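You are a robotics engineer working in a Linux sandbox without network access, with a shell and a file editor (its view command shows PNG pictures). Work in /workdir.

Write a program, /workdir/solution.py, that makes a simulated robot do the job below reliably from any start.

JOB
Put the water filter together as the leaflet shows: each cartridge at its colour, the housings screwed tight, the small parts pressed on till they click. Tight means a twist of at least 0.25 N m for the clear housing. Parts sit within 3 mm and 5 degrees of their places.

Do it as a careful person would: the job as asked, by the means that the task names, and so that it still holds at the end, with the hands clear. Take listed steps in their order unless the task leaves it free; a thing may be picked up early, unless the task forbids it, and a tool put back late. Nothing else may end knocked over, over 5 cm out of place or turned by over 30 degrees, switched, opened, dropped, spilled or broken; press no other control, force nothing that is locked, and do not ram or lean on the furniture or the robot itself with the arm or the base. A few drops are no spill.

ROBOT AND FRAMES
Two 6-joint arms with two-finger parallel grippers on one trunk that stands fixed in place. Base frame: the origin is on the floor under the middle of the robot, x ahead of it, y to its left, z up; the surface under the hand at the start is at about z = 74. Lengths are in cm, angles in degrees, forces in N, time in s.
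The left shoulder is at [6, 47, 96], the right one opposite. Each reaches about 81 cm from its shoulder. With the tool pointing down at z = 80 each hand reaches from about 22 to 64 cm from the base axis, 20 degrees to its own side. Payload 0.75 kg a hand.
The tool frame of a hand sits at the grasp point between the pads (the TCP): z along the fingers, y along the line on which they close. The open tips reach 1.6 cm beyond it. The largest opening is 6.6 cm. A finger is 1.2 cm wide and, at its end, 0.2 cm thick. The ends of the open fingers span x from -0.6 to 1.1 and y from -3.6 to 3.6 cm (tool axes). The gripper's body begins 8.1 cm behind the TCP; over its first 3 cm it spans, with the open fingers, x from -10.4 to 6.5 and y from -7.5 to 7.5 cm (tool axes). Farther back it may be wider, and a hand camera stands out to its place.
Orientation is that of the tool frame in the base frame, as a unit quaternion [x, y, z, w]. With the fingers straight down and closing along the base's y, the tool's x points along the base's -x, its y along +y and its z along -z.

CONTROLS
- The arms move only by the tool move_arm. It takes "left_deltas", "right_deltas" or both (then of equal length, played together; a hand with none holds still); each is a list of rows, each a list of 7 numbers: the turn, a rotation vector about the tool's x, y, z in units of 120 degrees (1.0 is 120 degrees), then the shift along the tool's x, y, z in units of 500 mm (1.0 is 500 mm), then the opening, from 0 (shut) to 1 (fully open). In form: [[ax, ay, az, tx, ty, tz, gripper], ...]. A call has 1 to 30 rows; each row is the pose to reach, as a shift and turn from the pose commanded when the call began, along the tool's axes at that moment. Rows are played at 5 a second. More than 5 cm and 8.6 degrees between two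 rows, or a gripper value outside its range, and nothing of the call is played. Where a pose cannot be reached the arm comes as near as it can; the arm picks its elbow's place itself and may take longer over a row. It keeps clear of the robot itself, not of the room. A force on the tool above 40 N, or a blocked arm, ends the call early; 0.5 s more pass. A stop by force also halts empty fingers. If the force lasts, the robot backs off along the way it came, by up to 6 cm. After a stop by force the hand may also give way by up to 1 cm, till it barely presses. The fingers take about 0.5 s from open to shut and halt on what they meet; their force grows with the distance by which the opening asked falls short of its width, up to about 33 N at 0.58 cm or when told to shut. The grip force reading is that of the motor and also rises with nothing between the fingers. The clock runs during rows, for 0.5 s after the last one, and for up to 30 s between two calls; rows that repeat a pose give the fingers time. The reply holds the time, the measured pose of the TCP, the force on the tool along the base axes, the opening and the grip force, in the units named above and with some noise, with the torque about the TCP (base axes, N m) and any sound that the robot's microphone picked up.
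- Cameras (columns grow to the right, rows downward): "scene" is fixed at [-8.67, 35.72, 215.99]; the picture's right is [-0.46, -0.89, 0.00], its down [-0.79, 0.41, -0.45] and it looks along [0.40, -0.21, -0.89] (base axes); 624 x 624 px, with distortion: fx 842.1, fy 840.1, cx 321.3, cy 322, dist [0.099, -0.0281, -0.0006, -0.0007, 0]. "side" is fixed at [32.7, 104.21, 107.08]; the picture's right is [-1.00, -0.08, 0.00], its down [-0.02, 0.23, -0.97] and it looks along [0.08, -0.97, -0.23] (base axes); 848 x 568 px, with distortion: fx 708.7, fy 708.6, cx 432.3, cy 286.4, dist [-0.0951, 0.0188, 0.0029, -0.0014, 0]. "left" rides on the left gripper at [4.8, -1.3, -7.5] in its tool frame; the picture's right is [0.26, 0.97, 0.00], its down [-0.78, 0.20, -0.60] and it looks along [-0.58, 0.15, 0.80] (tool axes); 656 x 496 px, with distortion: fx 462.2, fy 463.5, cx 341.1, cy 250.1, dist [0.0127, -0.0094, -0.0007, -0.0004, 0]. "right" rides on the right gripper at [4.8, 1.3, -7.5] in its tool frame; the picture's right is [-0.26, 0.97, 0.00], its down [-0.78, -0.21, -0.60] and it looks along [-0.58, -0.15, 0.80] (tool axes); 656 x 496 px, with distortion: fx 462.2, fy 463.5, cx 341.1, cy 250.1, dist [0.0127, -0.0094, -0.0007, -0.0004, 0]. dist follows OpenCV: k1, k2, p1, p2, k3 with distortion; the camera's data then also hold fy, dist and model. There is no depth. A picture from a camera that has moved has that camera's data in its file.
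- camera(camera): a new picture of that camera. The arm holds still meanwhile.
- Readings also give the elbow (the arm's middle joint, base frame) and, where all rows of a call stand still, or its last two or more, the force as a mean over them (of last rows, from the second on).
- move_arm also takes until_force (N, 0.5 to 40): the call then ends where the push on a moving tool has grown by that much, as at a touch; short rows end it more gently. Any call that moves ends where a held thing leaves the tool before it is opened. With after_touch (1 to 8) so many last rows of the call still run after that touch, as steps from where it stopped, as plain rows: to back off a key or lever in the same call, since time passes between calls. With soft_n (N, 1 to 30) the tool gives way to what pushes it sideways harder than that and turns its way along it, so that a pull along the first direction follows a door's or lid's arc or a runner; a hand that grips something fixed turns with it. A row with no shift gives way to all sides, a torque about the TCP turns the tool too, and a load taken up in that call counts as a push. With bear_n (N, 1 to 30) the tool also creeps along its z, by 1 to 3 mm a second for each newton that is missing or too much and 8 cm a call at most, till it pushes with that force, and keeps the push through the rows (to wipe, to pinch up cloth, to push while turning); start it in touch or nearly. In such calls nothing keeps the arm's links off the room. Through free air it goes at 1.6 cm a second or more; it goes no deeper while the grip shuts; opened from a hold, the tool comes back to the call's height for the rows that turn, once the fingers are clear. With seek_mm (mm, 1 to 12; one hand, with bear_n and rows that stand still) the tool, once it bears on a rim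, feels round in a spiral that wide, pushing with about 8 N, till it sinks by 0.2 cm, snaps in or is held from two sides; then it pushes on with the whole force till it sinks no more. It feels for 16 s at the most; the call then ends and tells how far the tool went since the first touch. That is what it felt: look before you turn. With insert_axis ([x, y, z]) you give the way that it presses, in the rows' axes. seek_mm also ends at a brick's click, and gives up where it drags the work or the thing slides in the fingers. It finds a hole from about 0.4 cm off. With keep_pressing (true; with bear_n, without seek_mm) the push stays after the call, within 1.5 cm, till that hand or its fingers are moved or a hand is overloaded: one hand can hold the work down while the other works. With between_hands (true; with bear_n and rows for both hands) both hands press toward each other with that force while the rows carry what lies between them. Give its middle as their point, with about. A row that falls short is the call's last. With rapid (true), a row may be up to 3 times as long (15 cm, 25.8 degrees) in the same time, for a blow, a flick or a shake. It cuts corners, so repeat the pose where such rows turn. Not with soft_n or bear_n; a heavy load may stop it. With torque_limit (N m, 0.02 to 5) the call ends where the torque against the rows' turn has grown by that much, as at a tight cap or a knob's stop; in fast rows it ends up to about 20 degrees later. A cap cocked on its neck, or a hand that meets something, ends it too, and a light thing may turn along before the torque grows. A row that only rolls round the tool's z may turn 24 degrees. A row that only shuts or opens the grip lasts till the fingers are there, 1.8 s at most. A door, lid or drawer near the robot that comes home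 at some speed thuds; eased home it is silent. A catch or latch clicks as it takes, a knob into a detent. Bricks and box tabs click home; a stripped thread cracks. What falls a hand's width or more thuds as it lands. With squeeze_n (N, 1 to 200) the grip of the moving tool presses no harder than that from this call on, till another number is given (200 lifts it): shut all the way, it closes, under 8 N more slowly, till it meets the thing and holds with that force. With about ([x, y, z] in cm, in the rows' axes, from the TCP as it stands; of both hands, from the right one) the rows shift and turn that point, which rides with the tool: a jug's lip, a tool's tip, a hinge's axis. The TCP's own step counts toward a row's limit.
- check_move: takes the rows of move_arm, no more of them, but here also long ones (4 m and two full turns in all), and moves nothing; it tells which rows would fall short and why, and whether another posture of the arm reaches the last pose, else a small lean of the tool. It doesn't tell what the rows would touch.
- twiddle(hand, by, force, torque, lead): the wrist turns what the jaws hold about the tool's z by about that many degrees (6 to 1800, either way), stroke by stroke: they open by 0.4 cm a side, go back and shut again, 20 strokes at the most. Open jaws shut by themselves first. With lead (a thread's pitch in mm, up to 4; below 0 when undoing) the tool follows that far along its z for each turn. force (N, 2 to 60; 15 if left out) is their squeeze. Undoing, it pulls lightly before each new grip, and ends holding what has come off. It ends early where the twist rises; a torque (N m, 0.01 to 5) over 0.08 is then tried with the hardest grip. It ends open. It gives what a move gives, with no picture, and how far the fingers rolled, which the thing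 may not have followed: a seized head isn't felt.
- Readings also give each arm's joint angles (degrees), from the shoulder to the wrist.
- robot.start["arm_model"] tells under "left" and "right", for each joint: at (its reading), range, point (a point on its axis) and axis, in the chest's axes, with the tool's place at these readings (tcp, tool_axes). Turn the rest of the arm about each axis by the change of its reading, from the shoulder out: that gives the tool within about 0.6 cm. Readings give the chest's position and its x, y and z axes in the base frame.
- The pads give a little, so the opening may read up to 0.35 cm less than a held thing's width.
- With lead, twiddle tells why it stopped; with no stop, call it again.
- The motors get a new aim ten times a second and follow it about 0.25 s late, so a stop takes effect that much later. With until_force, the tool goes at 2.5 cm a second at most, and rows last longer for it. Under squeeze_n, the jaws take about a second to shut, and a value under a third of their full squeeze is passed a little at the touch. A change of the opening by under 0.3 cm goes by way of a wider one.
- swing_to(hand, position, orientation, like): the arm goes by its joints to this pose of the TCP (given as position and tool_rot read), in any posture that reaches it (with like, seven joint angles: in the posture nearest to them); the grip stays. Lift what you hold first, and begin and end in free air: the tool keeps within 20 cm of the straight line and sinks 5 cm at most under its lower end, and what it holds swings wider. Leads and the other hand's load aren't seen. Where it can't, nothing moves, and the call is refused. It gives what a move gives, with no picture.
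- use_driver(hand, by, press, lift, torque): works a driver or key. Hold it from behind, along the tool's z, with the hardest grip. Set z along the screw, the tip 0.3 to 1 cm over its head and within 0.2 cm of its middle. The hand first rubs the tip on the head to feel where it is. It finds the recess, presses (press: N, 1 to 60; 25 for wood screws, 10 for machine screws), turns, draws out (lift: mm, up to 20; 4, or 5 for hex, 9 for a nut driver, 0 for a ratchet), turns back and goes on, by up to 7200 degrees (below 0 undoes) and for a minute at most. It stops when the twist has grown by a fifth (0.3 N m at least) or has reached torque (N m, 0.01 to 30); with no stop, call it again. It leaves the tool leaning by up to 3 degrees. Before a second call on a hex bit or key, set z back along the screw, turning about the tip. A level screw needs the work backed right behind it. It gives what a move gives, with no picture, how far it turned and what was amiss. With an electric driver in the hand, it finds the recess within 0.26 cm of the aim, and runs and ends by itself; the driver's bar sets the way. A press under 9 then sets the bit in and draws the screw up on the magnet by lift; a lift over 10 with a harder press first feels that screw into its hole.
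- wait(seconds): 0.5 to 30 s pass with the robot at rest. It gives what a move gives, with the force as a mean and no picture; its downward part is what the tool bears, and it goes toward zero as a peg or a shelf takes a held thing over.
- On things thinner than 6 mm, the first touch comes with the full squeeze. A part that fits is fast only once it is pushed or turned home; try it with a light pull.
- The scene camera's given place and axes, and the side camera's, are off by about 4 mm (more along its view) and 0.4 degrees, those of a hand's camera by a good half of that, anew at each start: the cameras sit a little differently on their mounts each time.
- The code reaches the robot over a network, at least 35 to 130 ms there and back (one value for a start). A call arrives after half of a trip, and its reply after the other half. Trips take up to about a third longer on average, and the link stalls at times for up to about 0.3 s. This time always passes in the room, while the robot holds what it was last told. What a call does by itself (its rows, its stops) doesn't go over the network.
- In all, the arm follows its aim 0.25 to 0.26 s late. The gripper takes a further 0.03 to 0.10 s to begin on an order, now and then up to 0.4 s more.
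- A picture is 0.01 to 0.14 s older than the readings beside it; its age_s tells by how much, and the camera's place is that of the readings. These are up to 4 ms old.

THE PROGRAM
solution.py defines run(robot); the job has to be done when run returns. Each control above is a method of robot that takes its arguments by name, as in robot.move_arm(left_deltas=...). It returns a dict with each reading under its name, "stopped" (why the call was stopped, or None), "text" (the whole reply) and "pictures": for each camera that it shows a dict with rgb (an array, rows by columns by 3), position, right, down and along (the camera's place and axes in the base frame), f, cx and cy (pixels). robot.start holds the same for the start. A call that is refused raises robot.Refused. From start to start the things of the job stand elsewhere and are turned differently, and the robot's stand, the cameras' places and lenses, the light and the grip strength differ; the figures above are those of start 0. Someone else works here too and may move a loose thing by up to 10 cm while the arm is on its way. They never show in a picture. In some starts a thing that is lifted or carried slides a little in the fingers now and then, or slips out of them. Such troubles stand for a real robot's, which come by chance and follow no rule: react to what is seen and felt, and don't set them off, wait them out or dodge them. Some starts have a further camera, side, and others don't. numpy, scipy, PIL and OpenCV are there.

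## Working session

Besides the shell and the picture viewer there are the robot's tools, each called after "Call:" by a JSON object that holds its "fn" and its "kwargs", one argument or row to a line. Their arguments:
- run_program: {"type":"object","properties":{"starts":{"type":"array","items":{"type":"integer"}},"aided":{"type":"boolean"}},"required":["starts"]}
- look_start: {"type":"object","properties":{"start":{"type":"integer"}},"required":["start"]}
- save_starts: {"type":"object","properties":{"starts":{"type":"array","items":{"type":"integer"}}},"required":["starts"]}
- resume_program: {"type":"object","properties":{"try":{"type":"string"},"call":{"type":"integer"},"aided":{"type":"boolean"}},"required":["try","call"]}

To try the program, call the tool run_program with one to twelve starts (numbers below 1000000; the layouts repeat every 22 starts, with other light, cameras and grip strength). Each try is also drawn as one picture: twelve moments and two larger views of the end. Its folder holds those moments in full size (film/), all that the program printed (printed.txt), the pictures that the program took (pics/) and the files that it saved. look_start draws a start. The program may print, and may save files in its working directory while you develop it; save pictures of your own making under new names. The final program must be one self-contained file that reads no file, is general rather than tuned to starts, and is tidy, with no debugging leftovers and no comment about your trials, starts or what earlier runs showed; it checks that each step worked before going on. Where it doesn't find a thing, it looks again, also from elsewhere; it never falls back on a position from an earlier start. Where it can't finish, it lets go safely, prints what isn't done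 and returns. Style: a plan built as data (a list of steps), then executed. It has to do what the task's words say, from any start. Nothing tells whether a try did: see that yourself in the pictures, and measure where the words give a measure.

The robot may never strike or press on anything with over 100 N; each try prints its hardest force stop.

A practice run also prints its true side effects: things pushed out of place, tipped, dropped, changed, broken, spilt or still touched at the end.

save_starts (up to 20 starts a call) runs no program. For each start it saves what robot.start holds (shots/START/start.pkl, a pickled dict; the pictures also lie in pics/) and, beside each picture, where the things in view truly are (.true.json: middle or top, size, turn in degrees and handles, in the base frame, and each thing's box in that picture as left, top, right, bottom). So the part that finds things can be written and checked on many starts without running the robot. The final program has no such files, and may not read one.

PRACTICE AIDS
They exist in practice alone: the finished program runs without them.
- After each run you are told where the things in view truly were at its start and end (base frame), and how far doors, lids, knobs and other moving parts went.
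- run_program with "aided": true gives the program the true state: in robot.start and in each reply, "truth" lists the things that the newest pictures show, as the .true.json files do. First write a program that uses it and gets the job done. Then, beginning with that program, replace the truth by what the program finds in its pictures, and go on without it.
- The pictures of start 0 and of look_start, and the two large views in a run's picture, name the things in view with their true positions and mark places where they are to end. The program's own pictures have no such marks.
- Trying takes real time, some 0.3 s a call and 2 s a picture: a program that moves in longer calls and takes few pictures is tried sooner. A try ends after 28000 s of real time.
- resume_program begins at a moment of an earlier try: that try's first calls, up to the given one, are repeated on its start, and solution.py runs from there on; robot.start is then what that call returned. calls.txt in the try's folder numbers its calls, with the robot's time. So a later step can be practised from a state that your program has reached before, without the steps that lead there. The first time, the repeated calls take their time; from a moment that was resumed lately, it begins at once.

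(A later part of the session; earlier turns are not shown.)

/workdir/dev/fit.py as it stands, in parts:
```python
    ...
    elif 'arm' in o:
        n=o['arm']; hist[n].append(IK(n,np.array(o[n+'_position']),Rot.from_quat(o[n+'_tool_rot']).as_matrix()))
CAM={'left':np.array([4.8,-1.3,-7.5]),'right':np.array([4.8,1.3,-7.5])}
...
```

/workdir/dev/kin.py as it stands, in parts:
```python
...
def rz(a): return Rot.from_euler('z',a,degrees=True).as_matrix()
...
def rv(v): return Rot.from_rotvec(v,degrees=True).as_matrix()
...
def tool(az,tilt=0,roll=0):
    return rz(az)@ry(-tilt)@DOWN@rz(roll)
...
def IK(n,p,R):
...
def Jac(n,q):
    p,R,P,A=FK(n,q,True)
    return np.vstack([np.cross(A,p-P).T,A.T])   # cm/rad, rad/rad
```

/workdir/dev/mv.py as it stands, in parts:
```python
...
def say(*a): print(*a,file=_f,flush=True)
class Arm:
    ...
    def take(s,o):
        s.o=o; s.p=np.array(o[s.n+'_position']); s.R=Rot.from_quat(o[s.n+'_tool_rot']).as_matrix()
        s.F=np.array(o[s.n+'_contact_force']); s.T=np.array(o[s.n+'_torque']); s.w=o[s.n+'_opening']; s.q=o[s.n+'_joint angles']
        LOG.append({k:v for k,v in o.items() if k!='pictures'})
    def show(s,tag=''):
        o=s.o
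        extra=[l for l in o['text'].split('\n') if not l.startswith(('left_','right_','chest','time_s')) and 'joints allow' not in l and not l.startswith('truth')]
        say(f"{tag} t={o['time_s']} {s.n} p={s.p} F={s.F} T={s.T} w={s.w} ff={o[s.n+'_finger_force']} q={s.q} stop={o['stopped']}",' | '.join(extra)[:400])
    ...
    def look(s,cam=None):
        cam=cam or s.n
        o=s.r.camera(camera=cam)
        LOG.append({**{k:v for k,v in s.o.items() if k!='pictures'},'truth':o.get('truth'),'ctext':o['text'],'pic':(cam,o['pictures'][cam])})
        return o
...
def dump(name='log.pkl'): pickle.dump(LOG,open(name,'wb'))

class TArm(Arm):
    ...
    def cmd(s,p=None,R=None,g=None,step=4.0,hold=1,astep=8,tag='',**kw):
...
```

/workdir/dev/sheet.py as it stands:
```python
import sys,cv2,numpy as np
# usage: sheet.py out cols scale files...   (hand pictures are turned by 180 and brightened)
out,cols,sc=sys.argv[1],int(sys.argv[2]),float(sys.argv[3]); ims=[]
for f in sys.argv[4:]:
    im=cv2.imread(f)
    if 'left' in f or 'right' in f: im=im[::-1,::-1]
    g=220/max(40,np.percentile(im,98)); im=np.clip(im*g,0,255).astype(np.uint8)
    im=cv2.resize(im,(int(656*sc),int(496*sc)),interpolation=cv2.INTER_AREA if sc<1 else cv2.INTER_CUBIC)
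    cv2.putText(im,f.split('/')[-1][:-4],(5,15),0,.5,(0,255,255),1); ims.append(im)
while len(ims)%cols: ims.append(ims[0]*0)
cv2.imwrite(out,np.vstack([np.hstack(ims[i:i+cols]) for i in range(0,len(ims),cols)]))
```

```bash
cd /workdir; cat > dev/geo.py <<'E'
import sys,pickle,cv2; sys.path.insert(0,'/workdir/dev')
from kin import *
np.set_printoptions(precision=2,suppress=True,linewidth=200)
def proj(c,R,p,X):
    Y=(np.asarray(X,float)-p)@R; x=Y[...,0]/Y[...,2];y=Y[...,1]/Y[...,2]; k1,k2,p1,p2,k3=c['dist']; r=x*x+y*y; s=1+k1*r+k2*r*r
    return np.stack([(x*s+2*p1*x*y+p2*(r+2*x*x))*c['f']+c['cx'],(y*s+p1*(r+2*y*y)+2*p2*x*y)*c['fy']+c['cy']],-1)
def load(run):
    V,X,obs,e=pickle.load(open(run+'/ba.pkl','rb')); L=pickle.load(open(run+'/log.pkl','rb'))
    C=[o['pic'][1] for o in L if 'pic' in o and o['pic'][0] in('left','right')]
    return V,X,obs,e,C
E
python3 - <<'E'
import sys; sys.path.insert(0,'/workdir/dev')
from geo import *
V,X,obs,e,C=load('/workdir/runs/007_start3')
ci=obs[:,0].astype(int);pi=obs[:,1].astype(int)
good=np.bincount(pi[(e<1)],minlength=len(X))>=6
m=good&(X[:,0]<67)&(X[:,0]>53)&(X[:,1]>-8)&(X[:,1]<28)
P=X[m]; print(len(P),np.percentile(P[:,2],[10,25,50,75,90])); z=np.median(P[:,2]); k=abs(P[:,2]-z)<.3
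print(np.linalg.lstsq(np.c_[P[k,:2]-[60,10],np.ones(k.sum())],P[k,2],rcond=None)[0]*[57,57,1])
# rectified
u,v=np.meshgrid(np.arange(-19,19,.025),np.arange(8.5,-8.5,-.025))
G=np.stack([u,v,0*u],-1)@rz(88).T+[60,10.2,z]
S=[]
for vv,c in zip(V[:26]+V[36:62],C[:26]+C[36:62]):
    q=proj(c,vv['Rt'],vv['pt'],G).astype(np.float32); im=cv2.remap(c['rgb'],q[...,0],q[...,1],cv2.INTER_CUBIC).astype(np.float32)
    ok=(q[...,0]>0)&(q[...,0]<655)&(q[...,1]>0)&(q[...,1]<495)&(im.max(2)>0)
    im*=220/np.percentile(c['rgb'],98); im[~ok]=np.nan; S.append(im.astype(np.float16))
M=np.nanpercentile(np.array(S[::2]).astype(np.float32)[:,::2,::2],75,axis=0) if 0 else np.nanmedian(np.array(S[::2]),0)
cv2.imwrite('/workdir/pics/s.png',np.nan_to_num(M).clip(0,255).astype(np.uint8)[:,:,::-1])
E
```

```text
104 [77.7  77.8  77.87 78.03 78.72]
[-0.13  0.06 77.88]
```

View /workdir/pics/s.png

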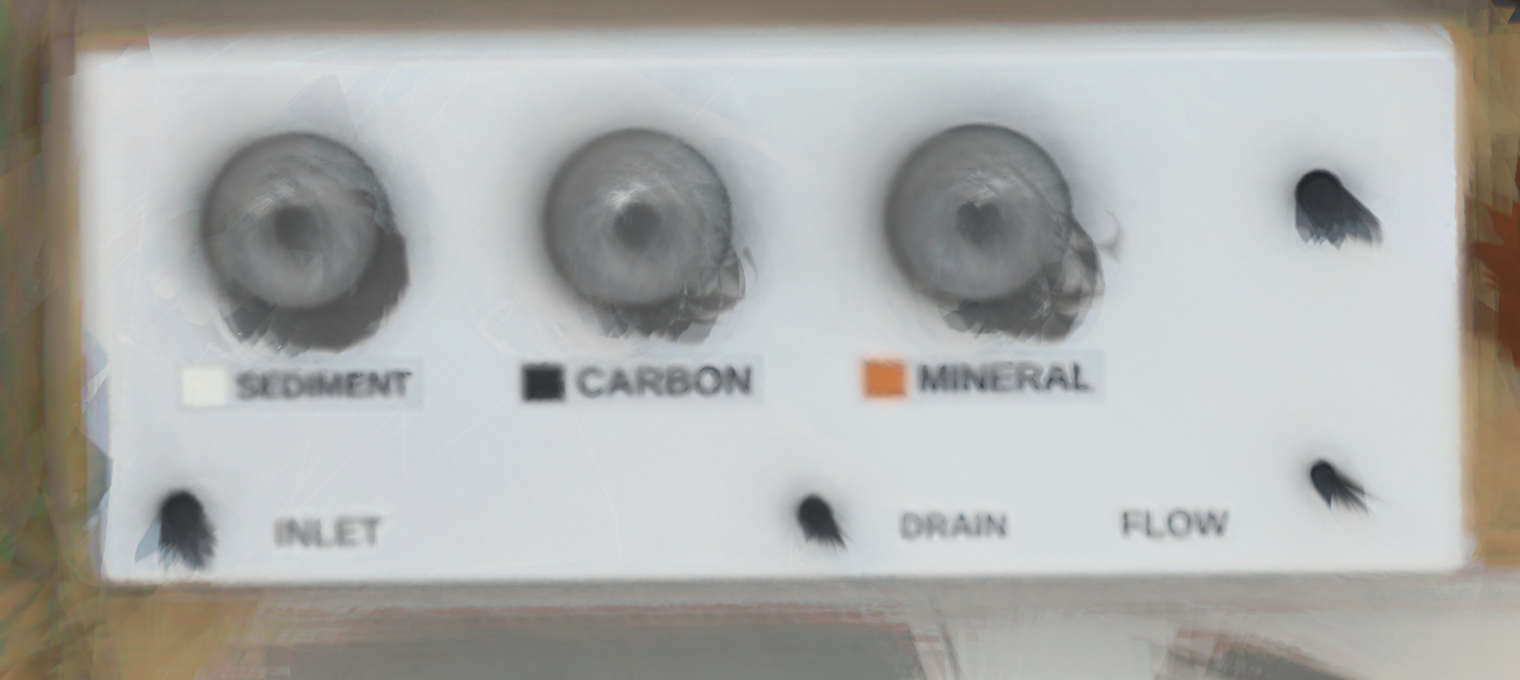

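```bash
cd /workdir; cat > dev/lay.py <<'E'
import json,glob,sys,pickle,numpy as np
sys.path.insert(0,'/workdir/dev')
from kin import *
def things(s):
    T={}
    for f in glob.glob(f'/workdir/shots/{s}/pics/*.true.json'):
        for t in json.load(open(f))['things']: T[(t['name'],tuple(t['centre']))]=t
    return [T[k] for k in sorted(T)]
SEAT=dict(sed=(-11.7,2.3),car=(-3.1,2.3),min=(5.4,2.3),inl=(-14.6,-5),dra=(1.3,-5),flo=(14,-4.2),spo=(14,3))
def D(p): return np.hypot(p[0]-6,p[1]-47),np.hypot(p[0]-6,p[1]+47)
if __name__=='__main__':
  for s in range(22):
    T=things(s); b=[t for t in T if 'base' in t['name']][0]
    o=f"{s:2d} y{b['yaw']:4.0f} "
    for k,v in SEAT.items():
        p=np.array(b['centre'])+rz(b['yaw'])@[*v,0]; l,r=D(p); o+=f'{k} {l:.0f}/{r:.0f} '
    o+=' | far: '+' '.join(f"{t['name'].split()[-1][:4]} {min(D(t['centre'])):.0f}" for t in T if min(D(t['centre']))>63 and t is not b)
    print(o)
  for s in (0,1,2): 
    a,b=things(s),things(s+22); print([ (x['centre'],y['centre']) for x,y in zip(a,b)][:3], pickle.load(open(f'/workdir/shots/{s+22}/start.pkl','rb'))['pictures']['scene']['position'],pickle.load(open(f'/workdir/shots/{s}/start.pkl','rb'))['pictures']['scene']['position'])
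E
python3 dev/lay.py
python3 - <<'E'
import cv2,numpy as np,pickle,sys
sys.path.insert(0,'/workdir/dev')
from geo import *
ims=[]
for s in range(22):
    c=pickle.load(open(f'/workdir/shots/{s}/start.pkl','rb'))['pictures']['scene']
    y,x=np.meshgrid(np.arange(66,-66,-.28),np.arange(92,14,-.28))
    q=proj(c,np.array([c['right'],c['down'],c['along']]).T,c['position'],np.stack([x,y,0*x+75],-1)).astype(np.float32)
    im=cv2.remap(c['rgb'],q[...,0],q[...,1],cv2.INTER_LINEAR)[:,:,::-1]
    im=np.clip(im*(235/np.percentile(c['rgb'],99)),0,255).astype(np.uint8).copy()
    for sy in(47,-47):
        cv2.circle(im,(int((66-sy)/.28),int((92-6)/.28)),int(59.5/.28),(0,255,255),1)
        cv2.circle(im,(int((66-sy)/.28),int((92-6)/.28)),int(72/.28),(0,0,255),1)
    cv2.putText(im,str(s),(5,25),0,.9,(0,255,255),2); ims.append(im)
ims+=[ims[0]*0]*2
cv2.imwrite('/workdir/pics/s.png',np.vstack([np.hstack(ims[i:i+4]) for i in range(0,24,4)]))
E
```

```text
 0 y -86 sed 63/83 car 68/77 min 74/72 inl 55/81 dra 65/69 flo 76/62 spo 80/68  | far: 
 1 y -90 sed 65/78 car 70/72 min 76/67 inl 57/76 dra 68/64 flo 78/57 spo 83/63  | far: cart 64 hous 72 cart 74
 2 y  92 sed 73/68 car 67/74 min 62/80 inl 80/73 dra 70/82 flo 63/91 spo 57/86  | far: cap 66 knob 69
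 3 y  88 sed 71/69 car 65/75 min 61/81 inl 78/72 dra 69/83 flo 63/92 spo 56/88  | far: hous 63 spou 69
 4 y -90 sed 59/86 car 64/79 min 69/73 inl 51/84 dra 60/71 flo 70/63 spo 75/68  | far: hous 67 seal 64
 5 y  91 sed 71/71 car 66/77 min 61/83 inl 79/75 dra 69/85 flo 63/94 spo 56/89  | far: hous 64 cart 70 seal 66
 6 y -97 sed 64/87 car 67/80 min 72/74 inl 56/86 dra 63/72 flo 72/63 spo 77/68  | far: hous 67 cart 66
 7 y -89 sed 75/69 car 81/64 min 87/60 inl 67/65 dra 80/56 flo 91/51 spo 95/58  | far: hous 69 cart 64 seal 65
 8 y -87 sed 61/87 car 66/81 min 71/76 inl 54/85 dra 63/73 flo 73/65 spo 77/71  | far: hous 66
 9 y -90 sed 77/77 car 83/72 min 89/68 inl 70/73 dra 81/63 flo 91/58 spo 96/65  | far: cart 69 seal 68
10 y -94 sed 60/87 car 64/81 min 68/74 inl 52/86 dra 60/73 flo 69/63 spo 74/68  | far: hous 67 seal 66
11 y -94 sed 66/97 car 68/91 min 72/84 inl 58/96 dra 63/83 flo 71/73 spo 77/79  | far: hous 64 hous 66 cart 64
12 y -93 sed 65/87 car 69/81 min 73/75 inl 57/85 dra 65/72 flo 74/64 spo 79/70  | far: hous 70 cart 76
13 y -94 sed 65/81 car 69/74 min 74/68 inl 57/79 dra 66/66 flo 75/58 spo 80/64  | far: cart 63 seal 64
14 y -91 sed 75/74 car 80/69 min 86/64 inl 67/71 dra 78/60 flo 89/55 spo 93/62  | far: hous 69 cart 64
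15 y -92 sed 64/79 car 69/72 min 75/67 inl 57/76 dra 67/64 flo 77/56 spo 82/62  | far: hous 67 cart 70 seal 67
16 y -97 sed 73/75 car 77/69 min 83/63 inl 65/73 dra 75/60 flo 84/53 spo 89/59  | far: cart 67 cart 74
17 y -94 sed 62/87 car 65/80 min 70/74 inl 54/86 dra 62/72 flo 70/63 spo 76/69  | far: hous 67
18 y -89 sed 71/69 car 78/64 min 84/60 inl 64/66 dra 77/55 flo 88/50 spo 92/57  | far: hous 66 cart 64 seal 69
19 y -90 sed 61/88 car 65/82 min 70/76 inl 53/86 dra 61/74 flo 70/65 spo 76/71  | far: hous 63 seal 68
20 y -94 sed 74/73 car 79/67 min 85/63 inl 66/70 dra 77/59 flo 87/53 spo 92/59  | far: hous 72 cart 71 seal 66
21 y -90 sed 60/86 car 64/80 min 69/74 inl 52/84 dra 61/72 flo 70/63 spo 75/69  | far: hous 66 cart 70
[([27.4, -8.5, 75.1], [27.4, -8.5, 75.1]), ([28.8, 4.6, 75.1], [28.8, 4.6, 75.1]), ([45.7, 46.0, 75.1], [45.7, 46.0, 75.1])] [ 44.5   13.47 226.76] [ -8.67  35.72 215.99]
[([31.1, 3.6, 75.1], [31.1, 3.6, 75.1]), ([44.6, -10.5, 75.1], [44.6, -10.5, 75.1]), ([49.6, 21.7, 75.1], [49.6, 21.7, 75.1])] [  5.25   7.82 219.4 ] [ 21.32  12.22 186.89]
[([43.7, -16.2, 75.1], [43.7, -16.2, 75.1]), ([44.8, 12.8, 75.2], [44.8, 12.8, 75.2]), ([71.7, 38.2, 75.1], [71.7, 38.2, 75.1])] [ 29.87   4.37 179.98] [ 28.37   7.5  179.79]
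```

View /workdir/pics/s.png

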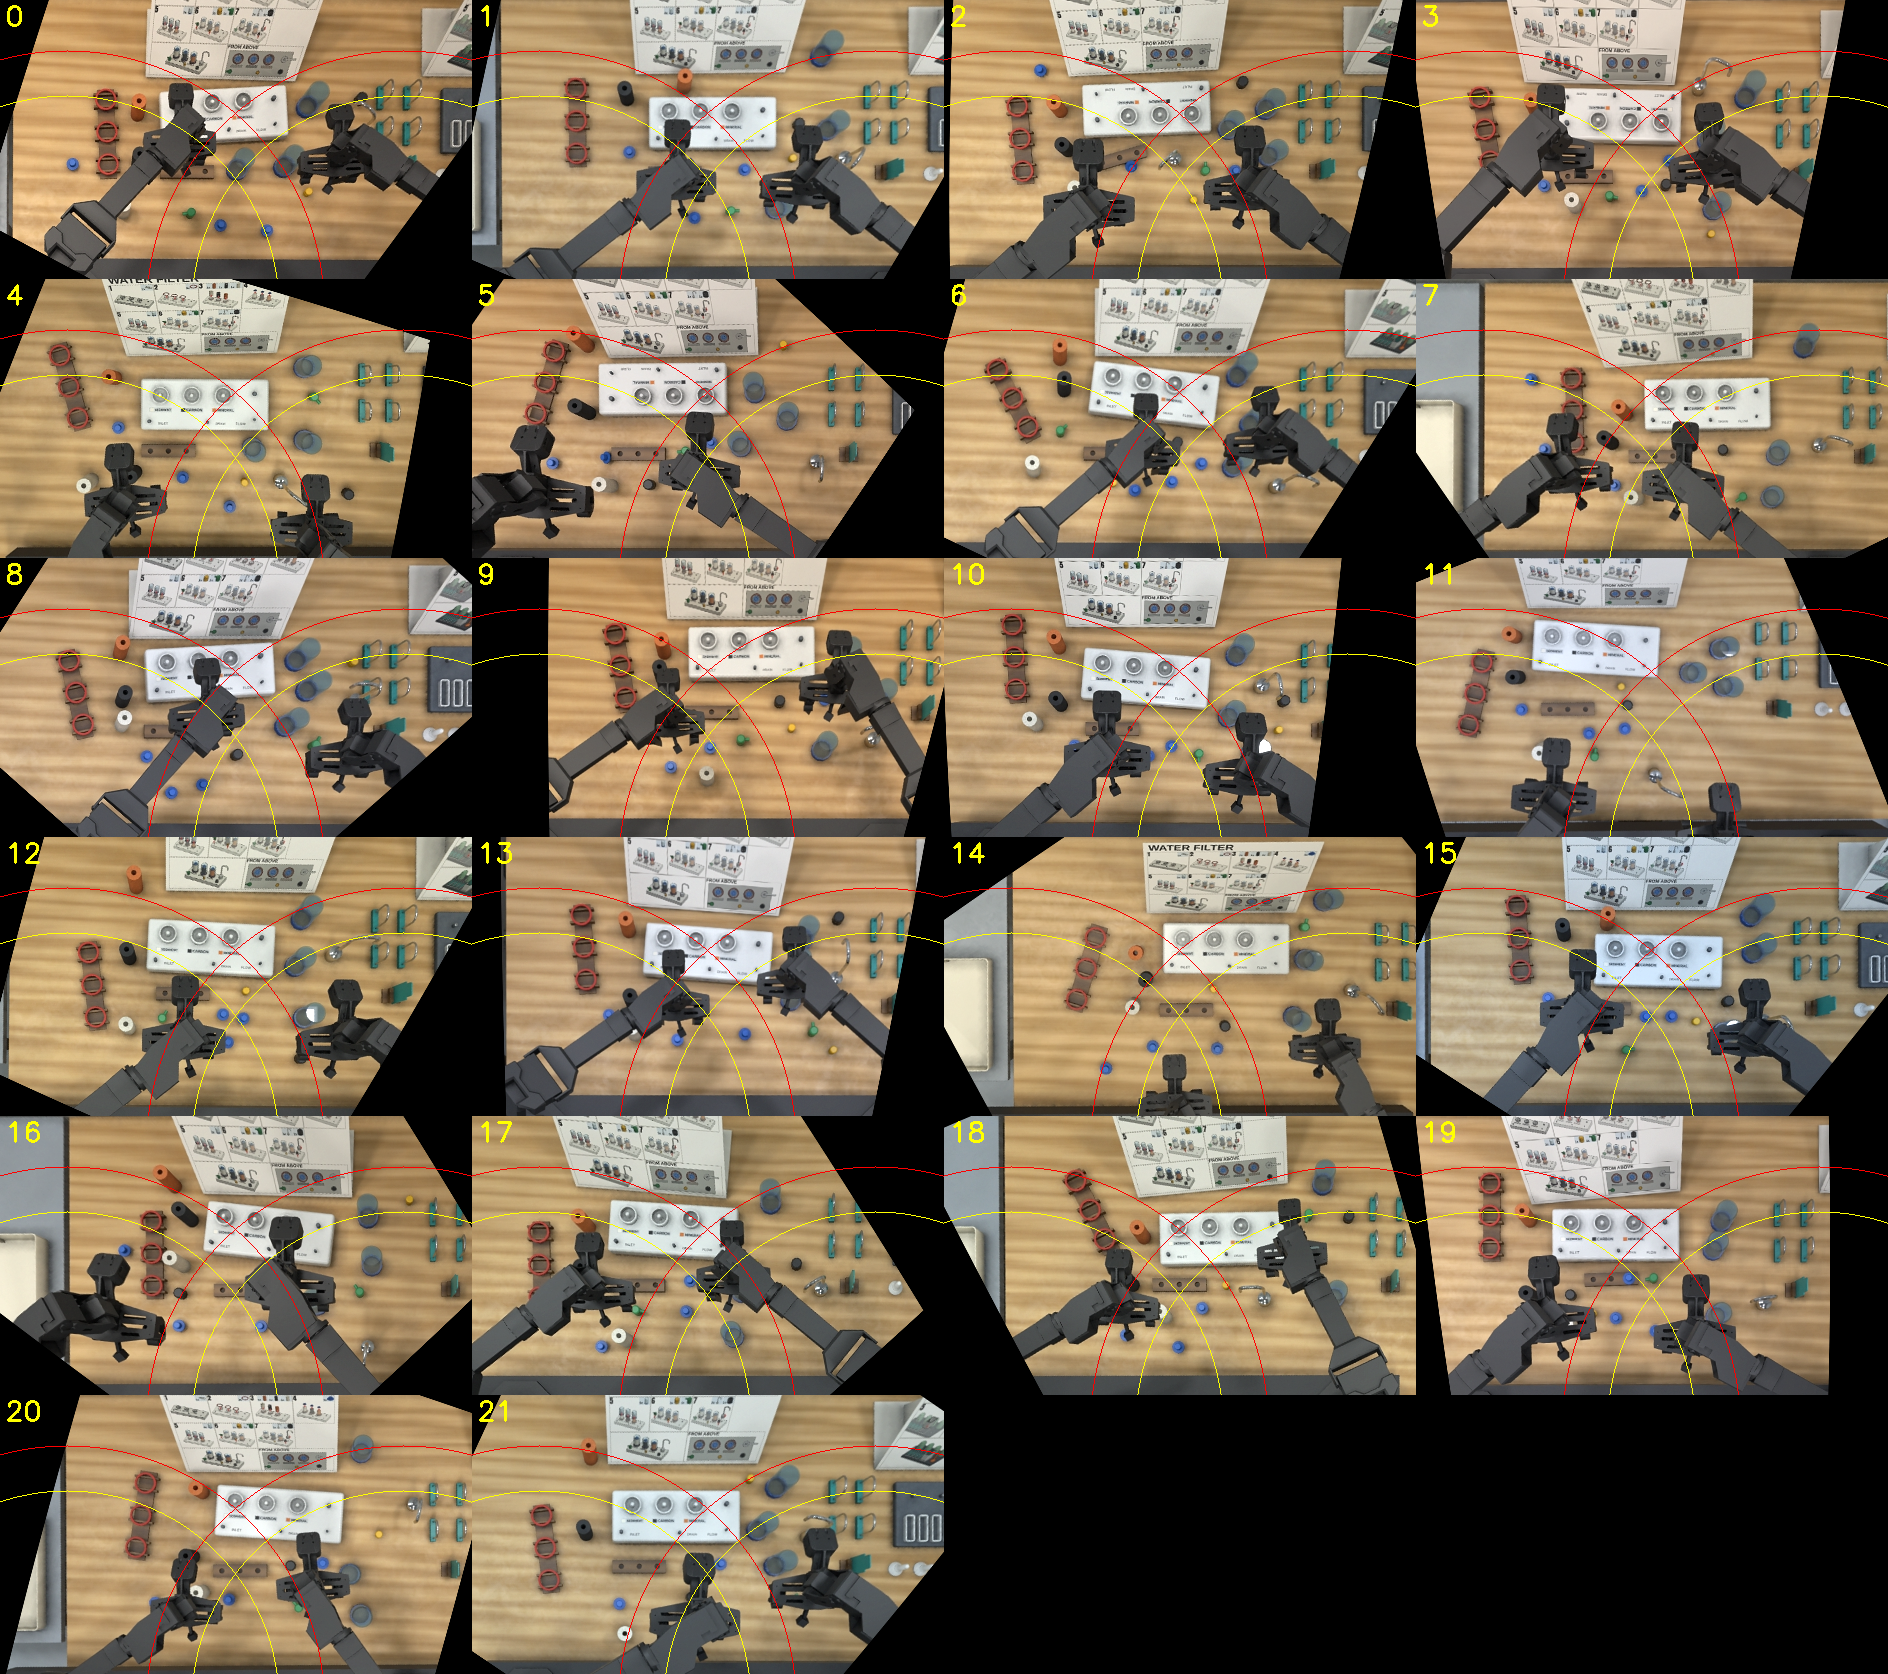

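```bash
cd /workdir; cat > dev/fit2.py <<'E'
import sys; sys.path.insert(0,'/workdir/dev')
from geo import *
import scipy.sparse as sp
run=sys.argv[1]
V,X0,obs,e,C=load(run)
keep=np.array([i<26 or 36<=i<62 for i in range(len(V))])
ci=obs[:,0].astype(int);pi=obs[:,1].astype(int)
m=keep[ci]&(e<1.5); m&=(np.bincount(pi[m],minlength=len(X0))>=4)[pi]
obs=obs[m];ci=obs[:,0].astype(int);u,pi=np.unique(obs[:,1].astype(int),return_inverse=True);uv=obs[:,2:];X0=X0[u]
MT={}
for n in('left','right'):
    W=[v for v in V if v['n']==n]
    Rtc=Rot.from_matrix([v['tR'].T@v['R'] for v in W]).mean().as_matrix(); ptc=np.array([4.8,-1.3 if n=='left' else 1.3,-7.5])
    print(np.median([v['tR'].T@(v['p']-v['tp']) for v in W],0),np.std([v['tR'].T@(v['p']-v['tp']) for v in W],0),Rtc.T.round(4).tolist())
    MT[n]=(Rtc,ptc)
    for v in W: R=v['R']@Rtc.T; v['q']=IK(n,v['p']-R@ptc,R)
NP=24
def grav(n,q):
    p,R,P,A=FK(n,q,True); e,w=P[2],P[3]
    ms=[(1,(P[0]+e)/2,.8),(2,(e+w)/2,.8),(5,w+R@[-1,0,8],.9)]
    return np.array([sum(m*np.cross((c-P[j])/100,[0,0,-9.8])@A[j] for k,c,m in ms if k>=j) for j in range(6)])
for v in V: v['g']=grav(v['n'],v['q'])
def cams(x):
    Rs=[];Ps=[]
    for v in V:
        n=v['n'];y=x[:NP] if n=='left' else x[NP:]
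        q=v['q']+y[:6]+y[12:18]*(v['g']-[0,6,4,0,.2,0])+y[18:24]*np.radians(v['q']-[0,20,80,0,70,0])
        p,R=FK(n,q); Rs.append(R@rv(y[6:9])@MT[n][0]);Ps.append(p+R@(MT[n][1]+y[9:12]))
    return np.array(Rs),np.array(Ps)
def solve(sig):
    x=np.zeros(2*NP);X=X0.copy();sig=np.tile(sig,2);act=np.flatnonzero(sig)
    for it in range(9):
        R,P=cams(x);Y=np.einsum('nji,nj->ni',R[ci],X[pi]-P[ci]); r=(Y[:,:2]/Y[:,2:]-uv)*462
        e=np.linalg.norm(r,axis=1); w=1/np.sqrt(1+(e/max(.7,30*.3**it))**2)
        D=np.zeros((len(Y),2,3));D[:,0,0]=D[:,1,1]=1/Y[:,2];D[:,:,2]=-Y[:,:2]/Y[:,2:]**2;D*=462*w[:,None,None]
        JX=np.einsum('nab,ncb->nac',D,R[ci]);Jp=[]
        for k in act:
            y=x.copy();y[k]+=1e-3;R2,P2=cams(y);Jp.append(np.einsum('nab,nb->na',D,np.einsum('nji,nj->ni',R2[ci],X[pi]-P2[ci])-Y)/1e-3)
        Jp=np.stack(Jp,-1);rw=r*w[:,None]
        H=np.zeros((len(X),3,3));np.add.at(H,pi,np.einsum('nab,nac->nbc',JX,JX));B=np.zeros((len(X),3,len(act)));np.add.at(B,pi,np.einsum('nab,nac->nbc',JX,Jp));g=np.zeros((len(X),3));np.add.at(g,pi,np.einsum('nab,na->nb',JX,rw))
        Hi=np.linalg.inv(H+1e-4*np.eye(3));HB=Hi@B
        S=np.einsum('nab,nac->bc',Jp,Jp)-np.einsum('nab,nac->bc',B,HB)+np.diag(1/sig[act]**2)
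        b=np.einsum('nab,na->b',Jp,rw)-np.einsum('nab,na->b',HB,g)+x[act]/sig[act]**2
        d=-np.linalg.solve(S,b);x[act]+=d;X-=np.einsum('nab,nb->na',Hi,g+B@d)
    P=X[(X0[:,0]<67)&(X0[:,0]>53)&(X0[:,1]>-8)&(X0[:,1]<28)&(abs(X0[:,2]-77.87)<.25)]
    print('med',np.median(e).round(3),'top',np.linalg.lstsq(np.c_[P[:,:2]-[60,10],np.ones(len(P))],P[:,2],rcond=None)[0]*[57,57,1],P.mean(0))
    print('  ',x[:NP][sig[:NP]>0]);print('  ',x[NP:][sig[:NP]>0]); return x,X
J=[1,1,1,4,4,4]
solve(np.array(J+[0]*18))
solve(np.array(J+[.25]*6+[0]*12))
x,X=solve(np.array(J+[.25]*6+[0,.3,.3,1,1,0]+[0]*6))
pickle.dump((cams(x),X),open(run+'/fit2.pkl','wb'))
solve(np.array(J+[.25]*6+[0]*6+[1]*6))
solve(np.array(J+[.25]*6+[0,.3,.3,1,1,0]+[1]*6))
E
python3 dev/fit2.py runs/007_start3
```

```text
[ 4.79 -1.21 -7.58] [0.03 0.02 0.02] [[0.2577, 0.9662, 0.0005], [-0.7754, 0.2071, -0.5965], [-0.5765, 0.1533, 0.8026]]
[ 4.8   1.3  -7.63] [0.03 0.03 0.03] [[-0.2544, 0.9671, 0.0001], [-0.7764, -0.2042, -0.5962], [-0.5766, -0.1517, 0.8028]]
med 0.423 top [-0.12 -0.28 77.5 ] [62.71  8.26 77.51]
   [-0.29  0.36  0.13  2.82  1.   -0.17]
   [ 0.33  0.11 -0.09  0.57 -1.46 -4.52]
med 0.296 top [ 0.05 -0.28 77.55] [62.77  8.12 77.56]
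   [-0.53  0.13  0.3   2.89  0.83 -0.19 -0.03  0.16 -0.   -0.39  0.15  0.32]
   [ 0.39  0.32 -0.12  0.51 -1.43 -4.44  0.   -0.16 -0.01 -0.1  -0.16 -0.09]
med 0.287 top [ 0.02 -0.26 77.27] [62.85  8.1  77.28]
   [-0.49  0.42  0.18  2.87  0.78 -0.2  -0.04  0.14 -0.   -0.4   0.12  0.39 -0.02 -0.03  0.1   0.02]
   [ 0.34  0.33  0.02  0.52 -1.53 -4.43 -0.01 -0.22 -0.01 -0.09 -0.17  0.08 -0.    0.    0.31  0.18]
med 0.283 top [-0.03 -0.32 77.22] [62.79  8.22 77.23]
   [-0.28  0.37  0.24  2.86  0.79 -0.15 -0.04  0.11 -0.   -0.28  0.1   0.37  0.17  0.1   0.16 -0.01  0.16  0.17]
   [ 0.31  0.2   0.1   0.52 -1.48 -4.45 -0.01 -0.19 -0.01 -0.08 -0.16  0.1   0.15  0.12  0.05 -0.19 -0.07  0.  ]
med 0.29 top [-0.09 -0.25 77.16] [62.85  8.28 77.17]
   [-0.18  0.37  0.26  2.86  0.8  -0.16 -0.04  0.11 -0.   -0.27  0.09  0.37 -0.01 -0.05  0.16  0.19  0.23  0.21  0.22  0.1   0.24  0.17]
   [ 0.28  0.3  -0.14  0.53 -1.36 -4.43 -0.04 -0.17 -0.   -0.06 -0.19 -0.01  0.08  0.06  0.7  -0.31  0.22 -0.2   0.24  0.35 -0.05  0.04]
```

```bash
cd /workdir; cat > solution.py <<'E'
import sys,os,time; sys.path.insert(0,'/workdir/dev')
from mv import *
def run(robot):
    t0=time.time()
    A={'left':TArm(robot,'left'),'right':TArm(robot,'right')}
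    park={'left':[28,45,104],'right':[28,-45,104]}
    for n in A:
        a=A[n]; R=tool(0); o=robot.swing_to(hand=n,position=park[n],orientation=[0,1,0,0]); a.take(o); a.cp=np.array(park[n],float); a.cR=R; a.show('swing')
    for n in A:
        a=A[n]
        for g in (1,.6,.3,0): a.cmd(g=g,hold=3,tag='grip'); a.look()
        # stiffness: closed fingers on a free spot of the table
        for p,tl in (([26,36,80],0),([44,55,80],30)) if n=='left' else (([30,-35,80],0),([46,-26,80],30)):
            az=a.az(p); a.cmd([p[0],p[1],96],tool(az,tl),tag='free'); a.cmd(p,tag='free')
            for z in (77,76,75,74,73,72,71): a.cmd([p[0],p[1],z],hold=2,tag='press')
            for d in ([1,0,0],[-1,0,0],[0,1,0],[0,-1,0],[0,0,0]): a.cmd(np.array([p[0],p[1],71])+d,hold=2,tag='side')
            R=a.cR
            for d in ([4,0,0],[0,4,0],[0,0,6],[0,0,0]): a.cmd(R=R@rv(d),hold=2,tag='rot')
            for z in (73,75,77): a.cmd([p[0],p[1],z],hold=2,tag='back')
            a.cmd([p[0],p[1],96],tag='free')
        a.cmd(g=1,hold=2)
        say(time.time()-t0)
        T={'left':[([47.9,45.4,76],12),([35.6,22.1,79],16),([41.2,30.6,75],15),([37.9,11.8,75.5],13),([57.6,15.6,78],14),([57,24,78],14)],
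           'right':[([39.7,3.5,75],13),([41.2,-3.2,75],13),([34.4,-16.4,79],17),([67.2,-14.5,82],22),([26,-13.5,75],13),([57.5,-1.5,78],16)]}[n]
        for t,d in T:
            for daz,el in ((-25,40),(20,65)):
                az=a.az(t)+daz
                for e2 in (el,el+10,el+20,el+30):
                    R=tool(az,e2-37); cam=np.array(t)-d*(rz(az)@[np.sin(np.radians(e2)),0,-np.cos(np.radians(e2))])*1.0
                    cam=np.array(t)-d*R@[-.533,.144*(1 if n=='left' else -1),.833]
                    p=cam-R@[4.8,-1.3 if n=='left' else 1.3,-7.5]
                    while p[2]<86: p=p-R@[-.533,.144*(1 if n=='left' else -1),.833]
                    q=IK(n,p,R)
                    if q is not None and q[1]<66 and q[2]>20 and q[1]>-45: break
                else: continue
                a.cmd([a.cp[0],a.cp[1],max(a.cp[2],92)] if a.cp[2]<90 and IK(n,np.r_[a.cp[:2],92],a.cR) is not None else None)
                a.cmd(p,R,hold=2,tag='pose'); a.look()
        a.cmd(park[n],tool(0))
        say(time.time()-t0)
    dump()
E
```

```text
(no output)
```

Call:
{"fn": "run_program", "kwargs": {
  "starts": [3]
}}

```text
start 3: the program ran to its end; ended at 231 s after 182 calls; force stops 11, the hardest at 60 N; side effects: none; picture: runs/008_start3/film.png
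truly, at the start (base frame, cm): filter base middle [60.0, 10.2, 76.7], turned 88.0 degrees; red seal middle [47.9, 45.4, 75.8], turned 99.0 degrees; sediment cartridge middle [35.6, 22.1, 77.9], turned 91.0 degrees; blue end cap middle [48.1, -4.2, 75.1], turned 84.0 degrees; red seal middle [56.8, 46.8, 75.8], turned 99.0 degrees; carbon cartridge middle [51.4, 32.0, 77.9], turned 90.0 degrees; blue end cap middle [41.2, 30.6, 75.1], turned 130.0 degrees; red seal middle [65.6, 48.3, 75.8], turned 99.0 degrees; mineral cartridge middle [61.7, 32.7, 77.9], turned 73.0 degrees; blue end cap middle [39.7, 3.5, 75.1], turned 116.0 degrees; clear housing middle [34.4, -16.4, 78.8], turned 87.0 degrees; clear housing middle [53.7, -14.9, 78.8], turned 97.0 degrees; clear housing middle [65.6, -25.5, 78.8], turned -40.0 degrees; swan neck spout middle [67.2, -14.5, 81.8], turned -116.0 degrees; flow knob middle [41.2, -3.2, 75.2], turned -112.0 degrees; green inlet elbow middle [37.9, 11.8, 75.5], turned 75.0 degrees
truly, at the end (base frame, cm): filter base middle [60.0, 10.2, 76.7], turned 88.0 degrees; red seal middle [47.9, 45.4, 75.8], turned 99.0 degrees; sediment cartridge middle [35.6, 22.1, 77.9], turned 91.0 degrees; blue end cap middle [48.1, -4.2, 75.1], turned 84.0 degrees; red seal middle [56.8, 46.8, 75.8], turned 99.0 degrees; carbon cartridge middle [51.4, 32.0, 77.9], turned 90.0 degrees; blue end cap middle [41.2, 30.6, 75.1], turned 130.0 degrees; red seal middle [65.6, 48.3, 75.8], turned 99.0 degrees; mineral cartridge middle [61.7, 32.7, 77.9], turned 73.0 degrees; blue end cap middle [39.7, 3.5, 75.1], turned 116.0 degrees; clear housing middle [34.4, -16.4, 78.8], turned 87.0 degrees; clear housing middle [53.7, -14.9, 78.8], turned 97.0 degrees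; clear housing middle [65.6, -25.5, 78.8], turned -40.0 degrees; swan neck spout middle [67.2, -14.5, 81.8], turned -116.0 degrees; flow knob middle [41.2, -3.2, 75.2], turned -112.0 degrees; green inlet elbow middle [37.9, 11.8, 75.5], turned 75.0 degrees
```

```bash
cd /workdir; grep -v "^[a-z ]" runs/008_start3/log.txt | tr '\n' ' '; grep -m2 -i "stop=[^N]" runs/008_start3/log.txt;  python3 - <<'E'
import sys; sys.path.insert(0,'/workdir/dev')
from kin import *
import pickle
np.set_printoptions(precision=2,suppress=True,linewidth=200)
L=pickle.load(open('/workdir/runs/008_start3/log.pkl','rb'))
prev={};k=0
for o in L:
    if 'cp' not in o or 'pic' in o: continue
    n=o['arm']; qc=IK(n,o['cp'],o['cR']); p=np.array(o[n+'_position']); q=IK(n,p,Rot.from_quat(o[n+'_tool_rot']).as_matrix())
    W=np.r_[np.array(o[n+'_contact_force'])/100,o[n+'_torque']]; tau=Jac(n,q).T@W
    if o['tag'] in('free','press','grip') and k<26: k+=1;print(o['tag'],o['cp'][2],p[2],'e',qc-q,'tau',tau,'F',W[:3]*100,str(o['stopped'])[:20])
    prev[n]=q
E
```

```text
73.33299660682678 137.83385014533997 207.80674290657043 274.9115583896637 press cmd[26. 36. 75.] t=16.9 left p=[26.02 36.15 75.66] F=[ 0.7 -0.7  1. ] T=[ 0.09  0.09 -0.03] w=0.0 ff=0.1 q=[28.5, 13.1, 0.0, 147.2, 0.0, 19.6, -0.3] stop=stopped in row 3 (left hand): the force on the tool passed its limit at 40 N (the readings are from after the stop); the commanded pose is now the measured one stops so far: 1, the hardest at 40 N | stopped in row 3 (left hand): the force on the tool passed its limit at 40 N (the readings are from after the stop); the commanded pose is now the measured one
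press cmd[26. 36. 74.] t=18.0 left p=[26.05 36.14 75.63] F=[-1.1  0.5  2.9] T=[-0.05 -0.12  0.01] w=0.0 ff=0.1 q=[28.4, 13.2, 0.0, 147.2, 0.1, 19.4, -0.4] stop=stopped in row 3 (left hand): the force on the tool passed its limit at 55 N (the readings are from after the stop); the commanded pose is now the measured one stops so far: 2, the hardest at 55 N | stopped in row 3 (left hand): the force on the tool passed its limit at 55 N (the readings are from after the stop); the commanded pose is now the measured one
grip 104.0 103.7 e [ 0.33 -0.55 -0.17 -0.3   0.23  0.23] tau [ 0.02 -0.08 -0.31  0.03 -0.21 -0.01] F [0.7 0.  0.3] None
grip 104.0 103.68 e [-0.03 -0.47 -0.27  0.16  0.29 -0.15] tau [ 0.03 -0.13 -0.01 -0.    0.01  0.01] F [-0.4  0.2  0.1] None
grip 104.0 103.68 e [-0.02 -0.43 -0.29  0.16  0.28 -0.14] tau [ 0.01 -0.04 -0.19 -0.02 -0.18 -0.02] F [ 0.5 -0.1  0. ] None
grip 104.0 103.65 e [ 0.   -0.48 -0.32  0.17  0.23 -0.12] tau [ 0.14 -0.06 -0.4   0.07 -0.26 -0.03] F [1.1 0.4 0.4] None
free 96.0 96.0 e [ 0.04  0.48 -0.38  0.03 -0.2   0.35] tau [ 0.21 -0.11 -0.22  0.15  0.08 -0.01] F [0.6 0.7 1. ] None
free 80.0 80.05 e [-0.09  0.06  0.1  -0.21 -0.18  0.09] tau [ 0.14 -0.45 -0.49 -0.01 -0.04 -0.06] F [0.7 0.  1.9] None
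press 77.0 77.15 e [-0.15  0.5  -0.24 -0.28 -0.29  0.09] tau [ 0.09 -0.48 -0.49 -0.05 -0.08 -0.05] F [ 0.7 -0.2  1.8] None
press 76.0 76.09 e [-0.1   0.3  -0.16 -0.23 -0.28  0.33] tau [ 0.24 -0.51 -0.55  0.01 -0.1  -0.05] F [1.2 0.3 1.8] None
press 75.0 75.66 e [-0.31  1.79 -0.31 -0.17 -1.26 -0.05] tau [-0.09 -0.3  -0.44  0.02 -0.07  0.03] F [ 0.7 -0.7  1. ] stopped in row 3 (le
press 74.0 75.63 e [-0.42  4.26 -0.4   0.17 -3.61 -0.48] tau [-0.01 -0.55  0.16 -0.01  0.11 -0.01] F [-1.1  0.5  2.9] stopped in row 3 (le
press 73.0 75.63 e [-0.37  6.87 -0.69  0.08 -5.82 -0.46] tau [-0.27 -1.19  0.21 -0.04  0.3   0.02] F [-2.3  0.   6.6] stopped in row 3 (le
press 72.0 75.63 e [-0.33  9.42 -0.89 -0.17 -8.31 -0.19] tau [-0.15 -1.53 -0.36 -0.06  0.08 -0.02] F [-1.2 -0.2  7.1] stopped in row 3 (le
press 71.0 75.63 e [ -0.41  12.07  -1.39   0.08 -10.32  -0.5 ] tau [-0.12 -1.12 -0.17 -0.03  0.1   0.  ] F [-1.1  0.   5.4] stopped in row 3 (le
free 96.0 100.0 e [-0.67  2.21  6.18 -0.14 -9.25 -0.32] tau [-0.    0.06  0.25 -0.   -0.07 -0.02] F [-0.4  0.1 -1. ] None
free 96.0 99.86 e [-0.86  3.33  4.88  1.29 -9.27 -1.72] tau [-0.05 -0.29  0.53  0.    0.48  0.01] F [-2.6 -0.7  0.7] None
free 80.0 84.72 e [-0.78  8.46  1.47  4.82 -9.95 -4.94] tau [-0.05 -0.45 -0.48 -0.02 -0.13 -0.01] F [0.5 0.  1.2] None
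press 77.0 81.69 e [  -0.44    9.08    0.42 -169.02    2.25  169.02] tau [ 0.25 -0.46 -0.63 -0.04 -0.21 -0.04] F [0.9 0.8 1. ] None
press 76.0 80.67 e [  -0.21    9.13    0.36 -167.48    5.85  167.73] tau [ 0.11 -0.2  -0.39  0.01 -0.1   0.01] F [0.8 0.5 0.4] None
press 75.0 79.75 e [   0.08    9.39   -0.   -323.29    9.37  323.69] tau [ 0.43 -0.31 -0.19  0.03  0.15  0.03] F [-0.2  1.2  1. ] None
press 74.0 78.69 e [   0.2     9.53   -0.5  -351.44    9.17  351.91] tau [-0.13 -0.07 -0.06  0.   -0.03  0.  ] F [ 0.2 -0.3  0.3] None
press 73.0 77.55 e [   0.12    9.47   -0.97 -359.68    8.78  359.9 ] tau [ 0.23 -0.87 -0.2  -0.06  0.07 -0.05] F [-0.9  0.3  2.8] None
press 72.0 76.61 e [ 0.02  9.73 -1.43 -0.98  8.6   1.25] tau [ 0.21 -0.42 -0.02 -0.02 -0.03 -0.01] F [-0.6  0.4  1.6] None
press 71.0 75.91 e [   0.07   10.4    -2.   -358.93    8.46  359.32] tau [ 0.76 -3.69  2.02 -0.1  -0.68 -0.05] F [-11.5  -0.5  16.3] None
free 96.0 100.04 e [ -0.27   3.72   5.15  -0.1  -10.83   0.2 ] tau [-0.09  0.45  0.38 -0.04  0.03 -0.01] F [ 0.3 -0.2 -1.3] None
grip 104.0 103.54 e [-0.12 -0.56 -0.47  0.15  0.1   0.1 ] tau [-0.14  0.27  0.28 -0.14 -0.04 -0.02] F [ 0.3 -0.7 -1.1] None
grip 104.0 103.53 e [-0.12 -0.56 -0.49  0.15  0.12  0.1 ] tau [ 0.03 -0.08 -0.7   0.06 -0.24 -0.  ] F [1.7 0.3 1.4] None
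```

```bash
cd /workdir; python3 - <<'E'
import sys; sys.path.insert(0,'/workdir/dev')
from kin import *
import pickle
np.set_printoptions(precision=2,suppress=True,linewidth=200)
def redo(L):
    out=[];cp={};last={}
    for o in L:
        if 'cp' not in o or 'pic' in o: continue
        n=o['arm']; p=np.array(o[n+'_position']); R=Rot.from_quat(o[n+'_tool_rot']).as_matrix()
        if n not in cp: cp[n]=(o['cp'],o['cR'])
        else:
            a,A=last[n]; c,Cc=cp[n]; cp[n]=(c+Cc@A.T@(o['cp']-a),Cc@A.T@o['cR'])
        last[n]=(o['cp'],o['cR'])
        if o['stopped']: cp[n]=(p,R)
        q=IK(n,p,R); qc=IK(n,*cp[n])
        if qc is None: continue
        W=np.r_[np.array(o[n+'_contact_force'])/100,o[n+'_torque']]
        out.append((n,o['tag'],qc-q,Jac(n,q).T@W,W,q,o['stopped']))
    return out
for n,tag,e,tau,W,q,st in redo(pickle.load(open('/workdir/runs/008_start3/log.pkl','rb'))):
    if tag in('press','side','rot') and not st and np.linalg.norm(W[:3])>.06 and q[4]>8: print(n[0],tag,'e',e,'tau',tau,'F',(W[:3]*100).round(0))
E
cd runs/008_start3; ls pics/*.png | tr '\n' ' ' | sed 's/pics.//g'; python3 /workdir/dev/sheet.py /workdir/pics/s.png 3 .9 $(ls pics/*left.png | tail -12)
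```

```text
l side e [ 1.04  0.23 -0.78  0.19 -0.73  0.25] tau [-1.13 -2.    3.7  -0.38  2.41  0.  ] F [-13.   1.  19.]
l rot e [-0.33 -0.1   0.22  0.17 -0.93  0.36] tau [ 0.58 -1.49  1.36  0.12  1.16 -0.04] F [-3.  4. 12.]
l rot e [-0.23 -0.05  0.12 -0.17 -0.79 -0.21] tau [ 0.08 -0.8   1.42  0.08  0.98  0.05] F [-4.  3.  8.]
r side e [ 0.92  0.31 -0.68  0.28 -0.6   0.53] tau [-1.08 -1.34  2.93 -0.35  1.91  0.01] F [-6. -8. 12.]
r side e [-2.46 -0.39  0.78 -0.49 -0.7  -0.84] tau [ 2.48 -2.04 -0.68  0.9   0.29  0.05] F [-5.  8.  9.]
r side e [-0.46  0.02 -0.1  -0.46 -0.23  0.19] tau [ 0.73 -0.83  1.18  0.33  0.83  0.06] F [-5.  1.  6.]
r rot e [ 0.01 -0.27  0.47 -0.29 -1.01  1.1 ] tau [ 0.01 -1.69  0.51 -0.14  0.9  -0.1 ] F [-2. -2. 10.]
r rot e [-0.11 -0.11  0.15  0.14 -0.28 -0.49] tau [ 0.59 -2.28 -0.21  0.26  0.63  0.05] F [-3.  1. 11.]
000_left.png 000_right.png 000_scene.png 000_side.png 004_left.png 007_left.png 009_left.png 011_left.png 070_left.png 074_left.png 077_left.png 081_left.png 085_left.png 088_left.png 092_left.png 096_left.png 099_left.png 103_left.png 107_left.png 110_left.png 114_right.png 116_right.png 118_right.png 121_right.png 176_right.png 179_right.png 183_right.png 186_right.png 189_right.png 193_right.png 196_right.png 199_right.png 203_right.png 206_right.png 209_right.png 213_right.png 
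```

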